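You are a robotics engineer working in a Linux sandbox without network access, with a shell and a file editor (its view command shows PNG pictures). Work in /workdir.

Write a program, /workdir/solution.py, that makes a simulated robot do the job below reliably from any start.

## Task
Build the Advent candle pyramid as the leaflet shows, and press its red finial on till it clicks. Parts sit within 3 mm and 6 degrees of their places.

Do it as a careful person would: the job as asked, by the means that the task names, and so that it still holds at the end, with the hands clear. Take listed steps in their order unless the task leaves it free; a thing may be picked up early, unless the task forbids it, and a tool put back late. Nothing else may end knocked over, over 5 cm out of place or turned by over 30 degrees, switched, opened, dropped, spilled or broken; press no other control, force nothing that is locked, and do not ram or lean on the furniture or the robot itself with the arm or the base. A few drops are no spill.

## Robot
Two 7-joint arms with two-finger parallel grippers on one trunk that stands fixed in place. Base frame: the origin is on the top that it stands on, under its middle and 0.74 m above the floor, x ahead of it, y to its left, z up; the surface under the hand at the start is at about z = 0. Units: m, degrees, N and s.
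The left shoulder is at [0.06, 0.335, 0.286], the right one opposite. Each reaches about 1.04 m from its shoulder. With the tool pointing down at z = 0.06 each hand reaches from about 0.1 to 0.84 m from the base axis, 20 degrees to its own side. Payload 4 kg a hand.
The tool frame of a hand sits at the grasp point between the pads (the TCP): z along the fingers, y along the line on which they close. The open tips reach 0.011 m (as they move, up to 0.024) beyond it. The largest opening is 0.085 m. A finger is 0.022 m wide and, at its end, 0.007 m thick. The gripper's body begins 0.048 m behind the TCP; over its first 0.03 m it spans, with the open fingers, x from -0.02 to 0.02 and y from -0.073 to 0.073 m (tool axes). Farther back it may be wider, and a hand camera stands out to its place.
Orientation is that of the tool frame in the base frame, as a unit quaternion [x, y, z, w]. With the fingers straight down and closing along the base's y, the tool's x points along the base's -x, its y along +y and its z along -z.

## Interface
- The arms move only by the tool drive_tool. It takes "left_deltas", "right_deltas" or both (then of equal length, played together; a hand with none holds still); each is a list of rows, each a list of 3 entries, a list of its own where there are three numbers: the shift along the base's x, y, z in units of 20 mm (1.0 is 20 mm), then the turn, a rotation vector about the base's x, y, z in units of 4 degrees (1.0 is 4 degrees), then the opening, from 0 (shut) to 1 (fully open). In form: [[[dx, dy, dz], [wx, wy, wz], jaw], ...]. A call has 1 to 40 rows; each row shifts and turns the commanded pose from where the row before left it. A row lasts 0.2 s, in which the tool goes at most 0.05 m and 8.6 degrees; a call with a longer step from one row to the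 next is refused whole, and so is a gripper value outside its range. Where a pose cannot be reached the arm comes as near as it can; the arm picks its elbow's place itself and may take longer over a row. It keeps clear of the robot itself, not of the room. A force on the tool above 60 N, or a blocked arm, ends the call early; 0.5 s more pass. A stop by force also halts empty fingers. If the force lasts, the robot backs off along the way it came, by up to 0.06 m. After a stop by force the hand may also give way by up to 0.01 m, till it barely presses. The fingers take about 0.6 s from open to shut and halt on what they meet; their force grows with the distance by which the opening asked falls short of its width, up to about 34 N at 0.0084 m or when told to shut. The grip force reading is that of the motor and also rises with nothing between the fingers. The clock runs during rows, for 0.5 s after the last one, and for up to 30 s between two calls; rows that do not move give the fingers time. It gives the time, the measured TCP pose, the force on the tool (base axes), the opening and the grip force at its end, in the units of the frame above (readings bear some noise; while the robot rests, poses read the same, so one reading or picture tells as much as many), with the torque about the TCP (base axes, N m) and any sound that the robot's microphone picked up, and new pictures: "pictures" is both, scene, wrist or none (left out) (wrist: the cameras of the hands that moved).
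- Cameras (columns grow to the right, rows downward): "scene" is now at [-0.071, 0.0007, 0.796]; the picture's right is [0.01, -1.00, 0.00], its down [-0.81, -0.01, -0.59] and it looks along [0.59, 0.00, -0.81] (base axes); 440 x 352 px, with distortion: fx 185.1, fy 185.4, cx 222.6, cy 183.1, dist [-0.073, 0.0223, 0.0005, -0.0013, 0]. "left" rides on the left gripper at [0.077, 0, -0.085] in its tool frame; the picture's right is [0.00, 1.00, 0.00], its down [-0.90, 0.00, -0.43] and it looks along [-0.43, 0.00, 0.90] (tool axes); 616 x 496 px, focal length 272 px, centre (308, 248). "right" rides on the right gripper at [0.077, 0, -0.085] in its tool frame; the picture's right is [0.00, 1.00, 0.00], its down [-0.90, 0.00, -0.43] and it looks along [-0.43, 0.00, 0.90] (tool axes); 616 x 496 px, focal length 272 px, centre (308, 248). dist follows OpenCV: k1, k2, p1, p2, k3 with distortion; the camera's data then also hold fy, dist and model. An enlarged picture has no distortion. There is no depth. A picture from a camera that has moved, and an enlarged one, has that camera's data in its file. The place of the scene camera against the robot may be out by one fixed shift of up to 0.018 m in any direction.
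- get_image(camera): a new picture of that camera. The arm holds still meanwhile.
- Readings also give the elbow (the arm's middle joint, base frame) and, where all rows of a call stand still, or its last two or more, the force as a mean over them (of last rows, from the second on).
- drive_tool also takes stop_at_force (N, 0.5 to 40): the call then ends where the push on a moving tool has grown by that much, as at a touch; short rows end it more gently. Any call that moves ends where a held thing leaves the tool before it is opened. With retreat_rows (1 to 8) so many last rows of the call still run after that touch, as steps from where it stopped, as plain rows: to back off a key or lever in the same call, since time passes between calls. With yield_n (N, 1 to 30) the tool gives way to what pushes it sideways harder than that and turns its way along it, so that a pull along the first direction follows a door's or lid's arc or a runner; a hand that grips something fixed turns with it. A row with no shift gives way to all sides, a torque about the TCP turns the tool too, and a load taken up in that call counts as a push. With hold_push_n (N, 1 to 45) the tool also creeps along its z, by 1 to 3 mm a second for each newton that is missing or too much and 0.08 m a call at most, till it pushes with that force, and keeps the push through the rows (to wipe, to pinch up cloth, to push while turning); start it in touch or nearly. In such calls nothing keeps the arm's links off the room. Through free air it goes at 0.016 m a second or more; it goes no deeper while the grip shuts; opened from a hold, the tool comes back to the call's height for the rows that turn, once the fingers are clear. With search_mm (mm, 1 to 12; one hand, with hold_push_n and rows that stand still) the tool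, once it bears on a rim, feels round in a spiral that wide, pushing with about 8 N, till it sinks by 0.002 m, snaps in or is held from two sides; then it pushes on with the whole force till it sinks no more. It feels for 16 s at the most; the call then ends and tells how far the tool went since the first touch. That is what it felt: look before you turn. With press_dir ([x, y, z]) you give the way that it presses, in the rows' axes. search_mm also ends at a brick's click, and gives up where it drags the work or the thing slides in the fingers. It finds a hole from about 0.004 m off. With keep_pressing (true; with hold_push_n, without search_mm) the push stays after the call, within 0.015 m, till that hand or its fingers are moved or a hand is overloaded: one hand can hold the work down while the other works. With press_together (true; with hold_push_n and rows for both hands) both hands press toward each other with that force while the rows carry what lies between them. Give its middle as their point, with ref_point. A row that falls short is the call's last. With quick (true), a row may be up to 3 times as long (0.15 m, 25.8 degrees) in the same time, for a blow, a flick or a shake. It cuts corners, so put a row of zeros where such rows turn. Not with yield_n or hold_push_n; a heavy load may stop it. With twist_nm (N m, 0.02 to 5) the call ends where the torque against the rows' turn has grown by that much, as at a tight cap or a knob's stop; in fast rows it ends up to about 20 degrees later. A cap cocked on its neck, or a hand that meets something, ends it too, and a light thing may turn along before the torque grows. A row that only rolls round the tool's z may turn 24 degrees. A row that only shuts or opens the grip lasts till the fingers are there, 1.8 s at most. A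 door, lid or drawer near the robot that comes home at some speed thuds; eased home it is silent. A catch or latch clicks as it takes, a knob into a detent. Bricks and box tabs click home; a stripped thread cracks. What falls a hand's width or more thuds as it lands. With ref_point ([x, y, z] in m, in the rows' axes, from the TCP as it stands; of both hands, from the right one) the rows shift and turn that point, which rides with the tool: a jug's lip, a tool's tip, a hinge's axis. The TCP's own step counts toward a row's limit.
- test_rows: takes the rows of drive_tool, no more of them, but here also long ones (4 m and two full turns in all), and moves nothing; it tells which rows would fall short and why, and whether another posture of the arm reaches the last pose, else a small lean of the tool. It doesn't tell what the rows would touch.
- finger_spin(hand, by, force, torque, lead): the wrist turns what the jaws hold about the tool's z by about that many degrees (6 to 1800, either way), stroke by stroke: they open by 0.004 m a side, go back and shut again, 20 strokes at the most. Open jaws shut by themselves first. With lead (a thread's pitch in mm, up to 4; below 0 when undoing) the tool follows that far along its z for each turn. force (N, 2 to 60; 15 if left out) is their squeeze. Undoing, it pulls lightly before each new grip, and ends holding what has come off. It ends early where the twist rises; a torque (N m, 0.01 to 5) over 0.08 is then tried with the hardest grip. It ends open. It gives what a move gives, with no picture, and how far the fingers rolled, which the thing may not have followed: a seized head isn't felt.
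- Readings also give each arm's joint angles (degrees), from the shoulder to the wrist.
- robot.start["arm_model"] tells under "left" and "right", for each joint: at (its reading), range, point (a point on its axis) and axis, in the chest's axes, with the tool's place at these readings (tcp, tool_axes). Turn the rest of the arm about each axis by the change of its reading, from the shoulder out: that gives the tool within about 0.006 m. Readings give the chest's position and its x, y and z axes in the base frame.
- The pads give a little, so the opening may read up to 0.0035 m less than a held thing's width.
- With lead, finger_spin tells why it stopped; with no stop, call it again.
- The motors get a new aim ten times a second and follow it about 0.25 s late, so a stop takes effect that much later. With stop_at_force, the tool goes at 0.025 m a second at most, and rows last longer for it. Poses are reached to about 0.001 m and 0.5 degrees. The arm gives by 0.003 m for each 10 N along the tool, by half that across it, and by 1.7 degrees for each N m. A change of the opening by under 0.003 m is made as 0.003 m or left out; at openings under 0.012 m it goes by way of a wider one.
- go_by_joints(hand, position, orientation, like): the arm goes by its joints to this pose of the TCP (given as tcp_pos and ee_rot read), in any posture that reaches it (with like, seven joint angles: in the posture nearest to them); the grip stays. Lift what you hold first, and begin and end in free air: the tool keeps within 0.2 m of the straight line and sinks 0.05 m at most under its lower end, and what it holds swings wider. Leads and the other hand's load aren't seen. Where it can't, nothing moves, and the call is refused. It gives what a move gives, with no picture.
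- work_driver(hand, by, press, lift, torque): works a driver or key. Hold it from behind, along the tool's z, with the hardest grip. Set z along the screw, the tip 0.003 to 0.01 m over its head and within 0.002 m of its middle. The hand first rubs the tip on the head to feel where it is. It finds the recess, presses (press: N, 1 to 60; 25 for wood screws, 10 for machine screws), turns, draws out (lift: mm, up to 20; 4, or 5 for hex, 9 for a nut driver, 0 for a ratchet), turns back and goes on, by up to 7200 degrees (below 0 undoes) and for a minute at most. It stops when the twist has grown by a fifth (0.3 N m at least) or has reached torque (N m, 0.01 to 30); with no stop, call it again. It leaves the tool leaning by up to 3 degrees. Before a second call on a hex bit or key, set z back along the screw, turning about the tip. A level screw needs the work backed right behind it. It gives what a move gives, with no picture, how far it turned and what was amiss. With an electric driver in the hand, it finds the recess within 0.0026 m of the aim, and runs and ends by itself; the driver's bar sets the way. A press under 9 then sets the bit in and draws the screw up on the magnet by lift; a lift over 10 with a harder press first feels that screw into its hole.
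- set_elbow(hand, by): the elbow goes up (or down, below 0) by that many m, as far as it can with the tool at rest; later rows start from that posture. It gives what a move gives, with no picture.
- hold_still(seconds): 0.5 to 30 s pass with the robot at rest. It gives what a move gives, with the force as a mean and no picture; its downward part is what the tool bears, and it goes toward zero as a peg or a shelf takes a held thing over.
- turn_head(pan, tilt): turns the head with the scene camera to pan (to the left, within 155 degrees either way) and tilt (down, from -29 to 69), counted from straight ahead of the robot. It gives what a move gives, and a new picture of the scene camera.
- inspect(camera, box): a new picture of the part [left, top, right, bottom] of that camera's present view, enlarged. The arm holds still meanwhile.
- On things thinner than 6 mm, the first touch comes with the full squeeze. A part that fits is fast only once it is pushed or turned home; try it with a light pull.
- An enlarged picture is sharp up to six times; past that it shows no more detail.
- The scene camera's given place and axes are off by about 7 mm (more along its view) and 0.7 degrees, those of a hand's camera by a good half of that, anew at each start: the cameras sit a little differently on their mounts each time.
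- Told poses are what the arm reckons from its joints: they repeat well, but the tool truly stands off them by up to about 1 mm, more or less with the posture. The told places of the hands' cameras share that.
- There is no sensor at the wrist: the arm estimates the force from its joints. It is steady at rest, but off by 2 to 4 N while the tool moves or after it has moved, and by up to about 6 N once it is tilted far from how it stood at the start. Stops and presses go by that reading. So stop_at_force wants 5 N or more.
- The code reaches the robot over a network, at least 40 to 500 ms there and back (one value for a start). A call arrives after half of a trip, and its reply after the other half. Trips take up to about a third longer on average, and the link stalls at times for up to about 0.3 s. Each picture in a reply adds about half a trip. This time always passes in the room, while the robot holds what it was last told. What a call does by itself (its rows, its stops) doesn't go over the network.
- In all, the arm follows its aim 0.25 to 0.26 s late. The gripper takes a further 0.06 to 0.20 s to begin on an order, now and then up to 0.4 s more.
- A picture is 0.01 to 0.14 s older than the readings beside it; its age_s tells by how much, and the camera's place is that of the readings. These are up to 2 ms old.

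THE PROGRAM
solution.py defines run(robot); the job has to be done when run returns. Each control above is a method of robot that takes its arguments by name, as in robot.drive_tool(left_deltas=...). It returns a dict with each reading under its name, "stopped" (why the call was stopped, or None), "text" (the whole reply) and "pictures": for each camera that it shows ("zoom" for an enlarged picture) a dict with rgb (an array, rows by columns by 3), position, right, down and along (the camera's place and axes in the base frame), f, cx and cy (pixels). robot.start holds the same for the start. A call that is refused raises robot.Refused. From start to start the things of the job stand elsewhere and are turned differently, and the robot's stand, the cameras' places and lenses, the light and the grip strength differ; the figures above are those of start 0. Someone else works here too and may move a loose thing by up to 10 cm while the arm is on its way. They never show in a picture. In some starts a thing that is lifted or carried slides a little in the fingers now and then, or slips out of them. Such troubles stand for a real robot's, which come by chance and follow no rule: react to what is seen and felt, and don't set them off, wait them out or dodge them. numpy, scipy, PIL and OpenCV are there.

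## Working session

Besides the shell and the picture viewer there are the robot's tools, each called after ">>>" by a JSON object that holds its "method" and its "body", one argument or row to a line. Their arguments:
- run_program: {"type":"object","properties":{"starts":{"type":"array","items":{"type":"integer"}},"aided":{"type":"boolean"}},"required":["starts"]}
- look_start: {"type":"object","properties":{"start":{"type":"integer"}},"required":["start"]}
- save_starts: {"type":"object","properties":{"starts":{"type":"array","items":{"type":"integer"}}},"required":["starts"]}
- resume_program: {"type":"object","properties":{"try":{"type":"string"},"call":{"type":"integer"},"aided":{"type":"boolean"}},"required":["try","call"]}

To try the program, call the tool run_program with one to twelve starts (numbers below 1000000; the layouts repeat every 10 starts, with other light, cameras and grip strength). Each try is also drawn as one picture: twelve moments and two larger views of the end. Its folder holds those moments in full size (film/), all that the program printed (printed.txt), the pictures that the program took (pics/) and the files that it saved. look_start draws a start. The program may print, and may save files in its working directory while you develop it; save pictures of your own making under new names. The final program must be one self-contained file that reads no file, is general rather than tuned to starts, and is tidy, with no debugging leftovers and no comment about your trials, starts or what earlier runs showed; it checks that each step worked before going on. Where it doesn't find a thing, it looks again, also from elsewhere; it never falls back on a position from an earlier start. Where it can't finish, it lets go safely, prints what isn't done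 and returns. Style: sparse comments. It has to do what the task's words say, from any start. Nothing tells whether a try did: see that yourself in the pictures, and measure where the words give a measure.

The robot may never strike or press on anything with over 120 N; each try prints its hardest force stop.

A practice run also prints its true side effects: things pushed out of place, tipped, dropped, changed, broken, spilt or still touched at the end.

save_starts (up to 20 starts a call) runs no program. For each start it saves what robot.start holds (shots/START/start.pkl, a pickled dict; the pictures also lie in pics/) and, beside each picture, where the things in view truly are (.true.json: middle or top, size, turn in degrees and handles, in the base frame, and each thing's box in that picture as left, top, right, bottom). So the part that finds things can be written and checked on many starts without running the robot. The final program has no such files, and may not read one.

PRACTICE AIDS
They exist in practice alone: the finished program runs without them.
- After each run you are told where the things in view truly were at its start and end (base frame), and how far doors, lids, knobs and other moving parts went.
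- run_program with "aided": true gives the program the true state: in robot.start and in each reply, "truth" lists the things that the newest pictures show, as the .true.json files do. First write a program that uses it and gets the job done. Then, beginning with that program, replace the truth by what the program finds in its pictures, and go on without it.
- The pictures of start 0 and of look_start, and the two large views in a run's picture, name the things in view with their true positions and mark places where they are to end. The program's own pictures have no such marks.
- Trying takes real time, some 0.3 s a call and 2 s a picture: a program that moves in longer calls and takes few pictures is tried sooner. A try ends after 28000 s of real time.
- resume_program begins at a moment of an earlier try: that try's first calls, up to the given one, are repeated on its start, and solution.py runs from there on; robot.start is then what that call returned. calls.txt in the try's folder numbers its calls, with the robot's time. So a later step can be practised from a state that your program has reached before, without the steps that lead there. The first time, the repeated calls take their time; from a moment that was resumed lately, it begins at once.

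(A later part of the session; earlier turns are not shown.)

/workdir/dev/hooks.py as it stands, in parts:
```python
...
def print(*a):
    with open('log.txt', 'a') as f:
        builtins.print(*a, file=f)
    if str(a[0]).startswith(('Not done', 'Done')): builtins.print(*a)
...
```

View /workdir/runs/034_start708/film.png

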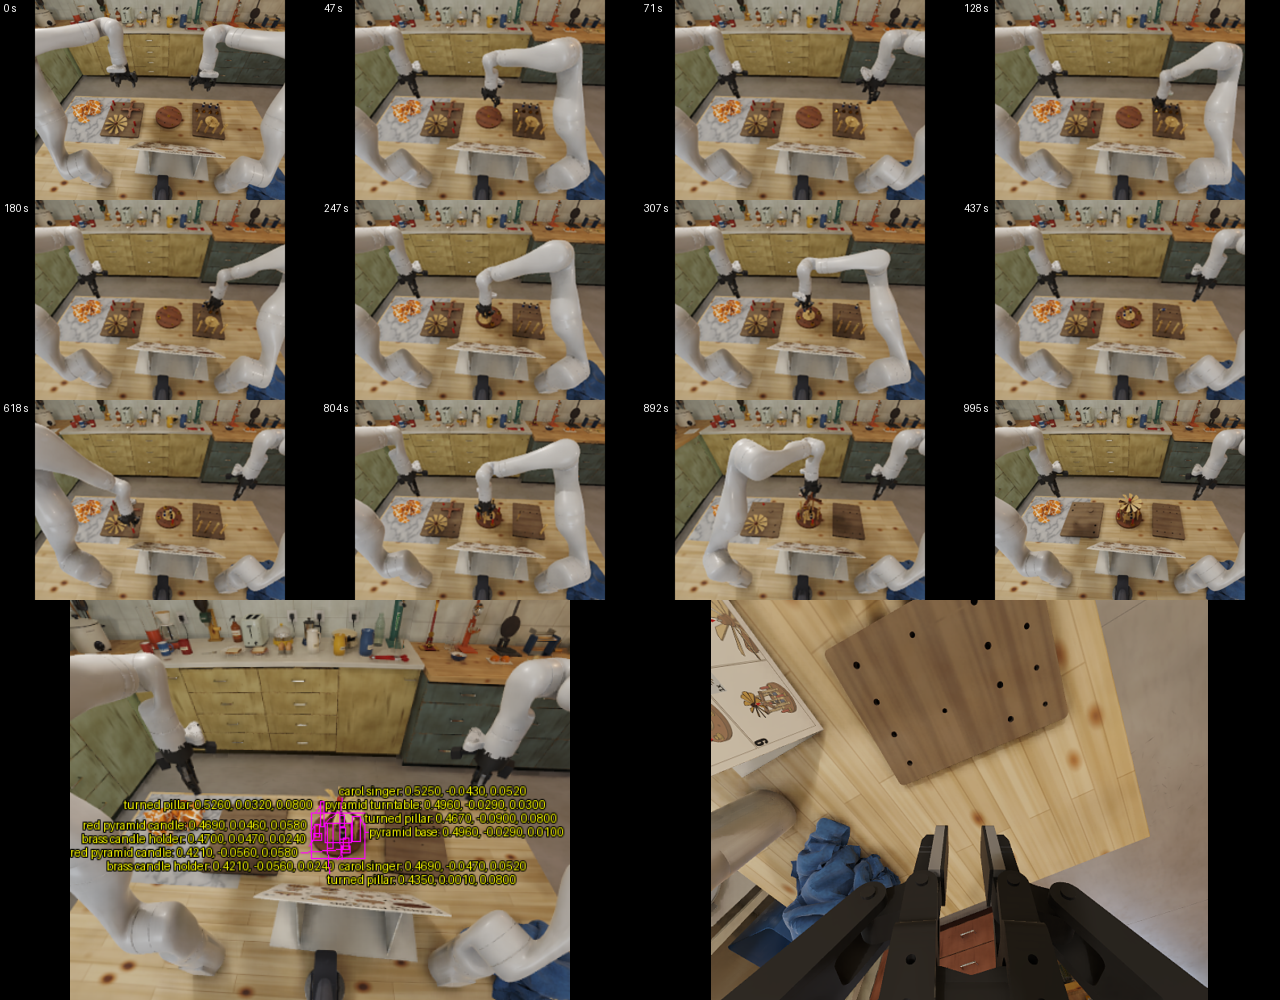

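```bash
cd /workdir; cmp solution.py dev/clean_v3h.py && cmp solution.py runs/034_start700/solution.py && echo same; wc -l solution.py; ls runs/034_start700 runs/034_start700/film; ls runs/034_start700/pics | tail -12; for s in 700 701 702 703 704 705 706 707 708 709 710 711; do echo "== $s"; tail -4 runs/034_start$s/printed.txt; done
```

```text
same
1628 solution.py
runs/034_start700:
calls.txt
film
film.png
pics
printed.txt
solution.py

runs/034_start700/film:
00_0s.png
01_28s.png
02_63s.png
03_107s.png
04_136s.png
05_169s.png
06_222s.png
07_275s.png
08_348s.png
09_432s.png
10_563s.png
11_687s.png
550_zoom.json
550_zoom.png
552_zoom.json
552_zoom.png
562_zoom.json
562_zoom.png
563_zoom.json
563_zoom.png
573_zoom.json
573_zoom.png
592_zoom.json
592_zoom.png
== 700
Done: the pyramid stands and its finial has clicked.
== 701
Done: the pyramid stands and its finial has clicked.
== 702
Done: the pyramid stands and its finial has clicked.
== 703
Done: the pyramid stands and its finial has clicked.
== 704
Trouble: the pillar slipped out of the fingers
Done: the pyramid stands and its finial has clicked.
== 705
Done: the pyramid stands and its finial has clicked.
== 706
Done: the pyramid stands and its finial has clicked.
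== 707
Done: the pyramid stands and its finial has clicked.
== 708
Trouble: the singer slipped out of the fingers
Done: the pyramid stands and its finial has clicked.
== 709
Trouble: the singer slipped out of the fingers
Done: the pyramid stands and its finial has clicked.
== 710
Done: the pyramid stands and its finial has clicked.
== 711
Done: the pyramid stands and its finial has clicked.
```

```bash
cd /workdir; python3 - <<'E'
import glob, os
from PIL import Image, ImageDraw
ims=[]
for s in range(700,712):
    f=sorted(glob.glob(f'runs/034_start{s}/pics/*_zoom.png'), key=lambda p:int(os.path.basename(p).split('_')[0]))[-1]
    im=Image.open(f).convert('RGB'); ims.append((s,im)); print(s,f,im.size)
W,H=480,400
M=Image.new('RGB',(W*4,H*3))
for i,(s,im) in enumerate(ims):
    im=im.copy(); im.thumbnail((W,H)); ImageDraw.Draw(im).text((4,4),str(s),fill=(255,255,0)); M.paste(im,((i%4)*W,(i//4)*H))
M.save('dev/end_zoom_034.png')
print(Image.open('runs/034_start700/film.png').size, Image.open(glob.glob('runs/034_start700/film/11_*')[0]).size)
M=Image.new('RGB',(W*4,H*3))
for i,s in enumerate(range(700,712)):
    im=Image.open(glob.glob(f'runs/034_start{s}/film/11_*')[0]).convert('RGB'); im.thumbnail((W,H)); ImageDraw.Draw(im).text((4,4),str(s),fill=(255,255,0)); M.paste(im,((i%4)*W,(i//4)*H))
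M.save('dev/end_film_034.png')
E
```

```text
700 runs/034_start700/pics/592_zoom.png (616, 496)
701 runs/034_start701/pics/583_zoom.png (616, 496)
702 runs/034_start702/pics/591_zoom.png (616, 496)
703 runs/034_start703/pics/627_zoom.png (616, 496)
704 runs/034_start704/pics/687_zoom.png (616, 496)
705 runs/034_start705/pics/586_zoom.png (616, 496)
706 runs/034_start706/pics/602_zoom.png (616, 496)
707 runs/034_start707/pics/568_zoom.png (616, 496)
708 runs/034_start708/pics/690_zoom.png (616, 496)
709 runs/034_start709/pics/678_zoom.png (616, 496)
710 runs/034_start710/pics/594_zoom.png (616, 496)
711 runs/034_start711/pics/601_zoom.png (616, 496)
(1280, 1000) (640, 400)
```

View /workdir/dev/end_zoom_034.png

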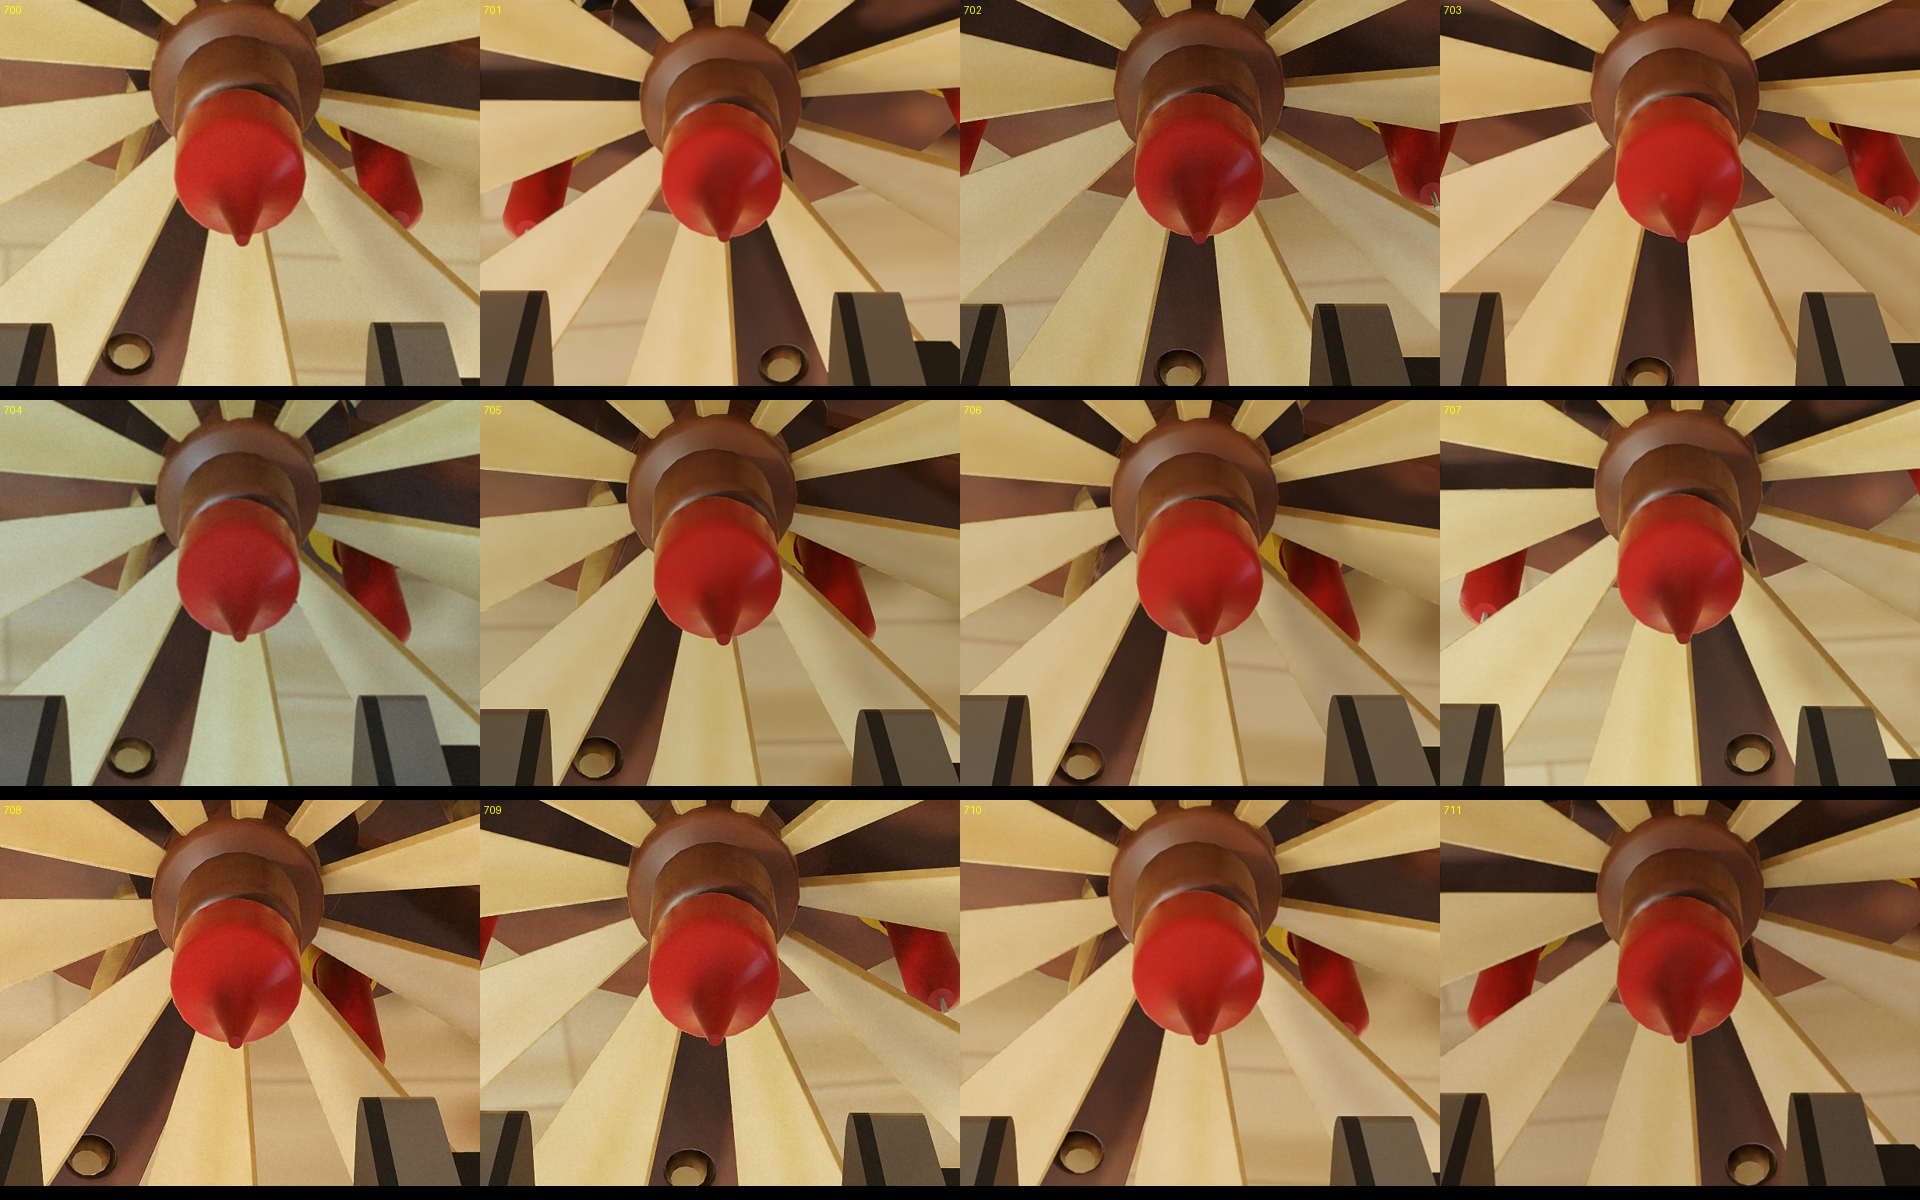

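View /workdir/dev/end_film_034.png

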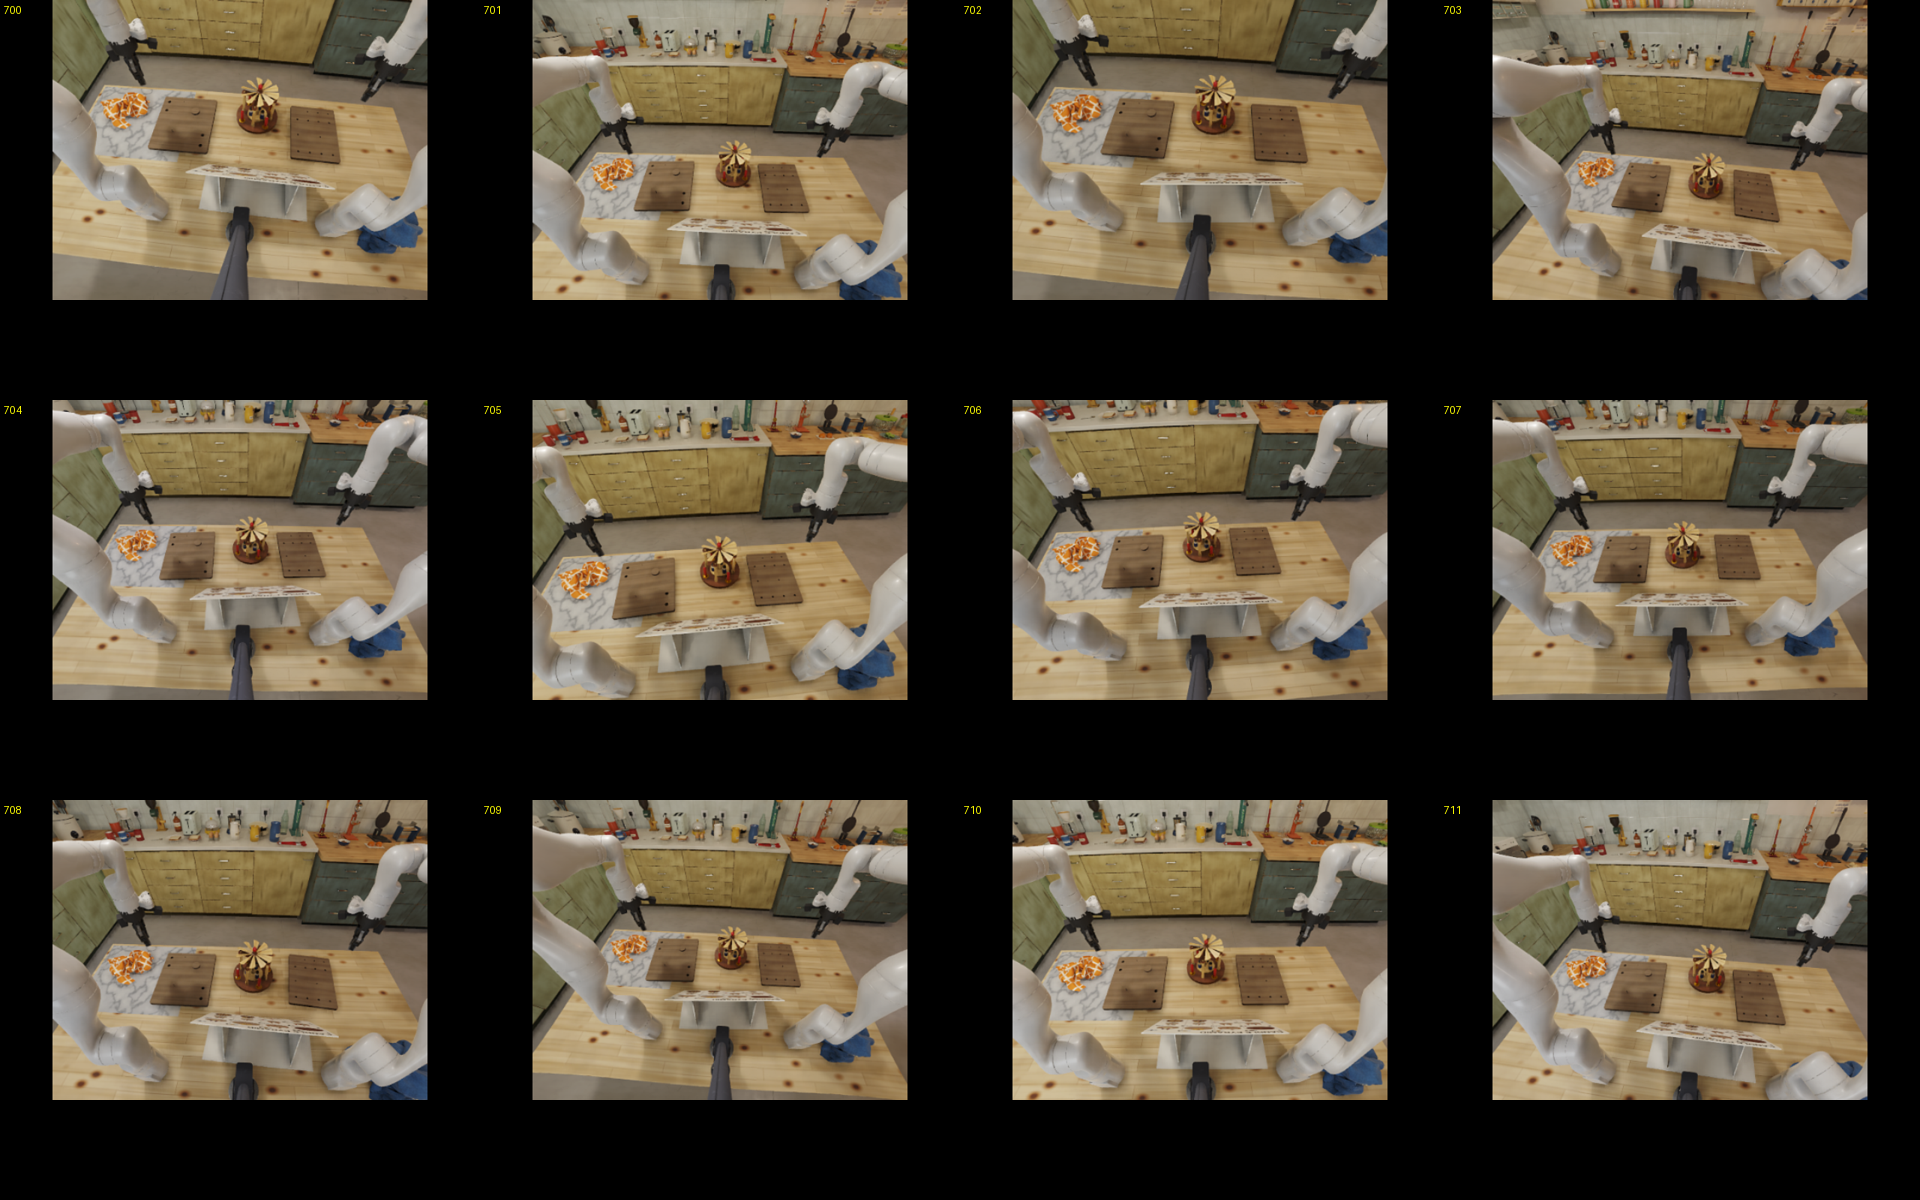

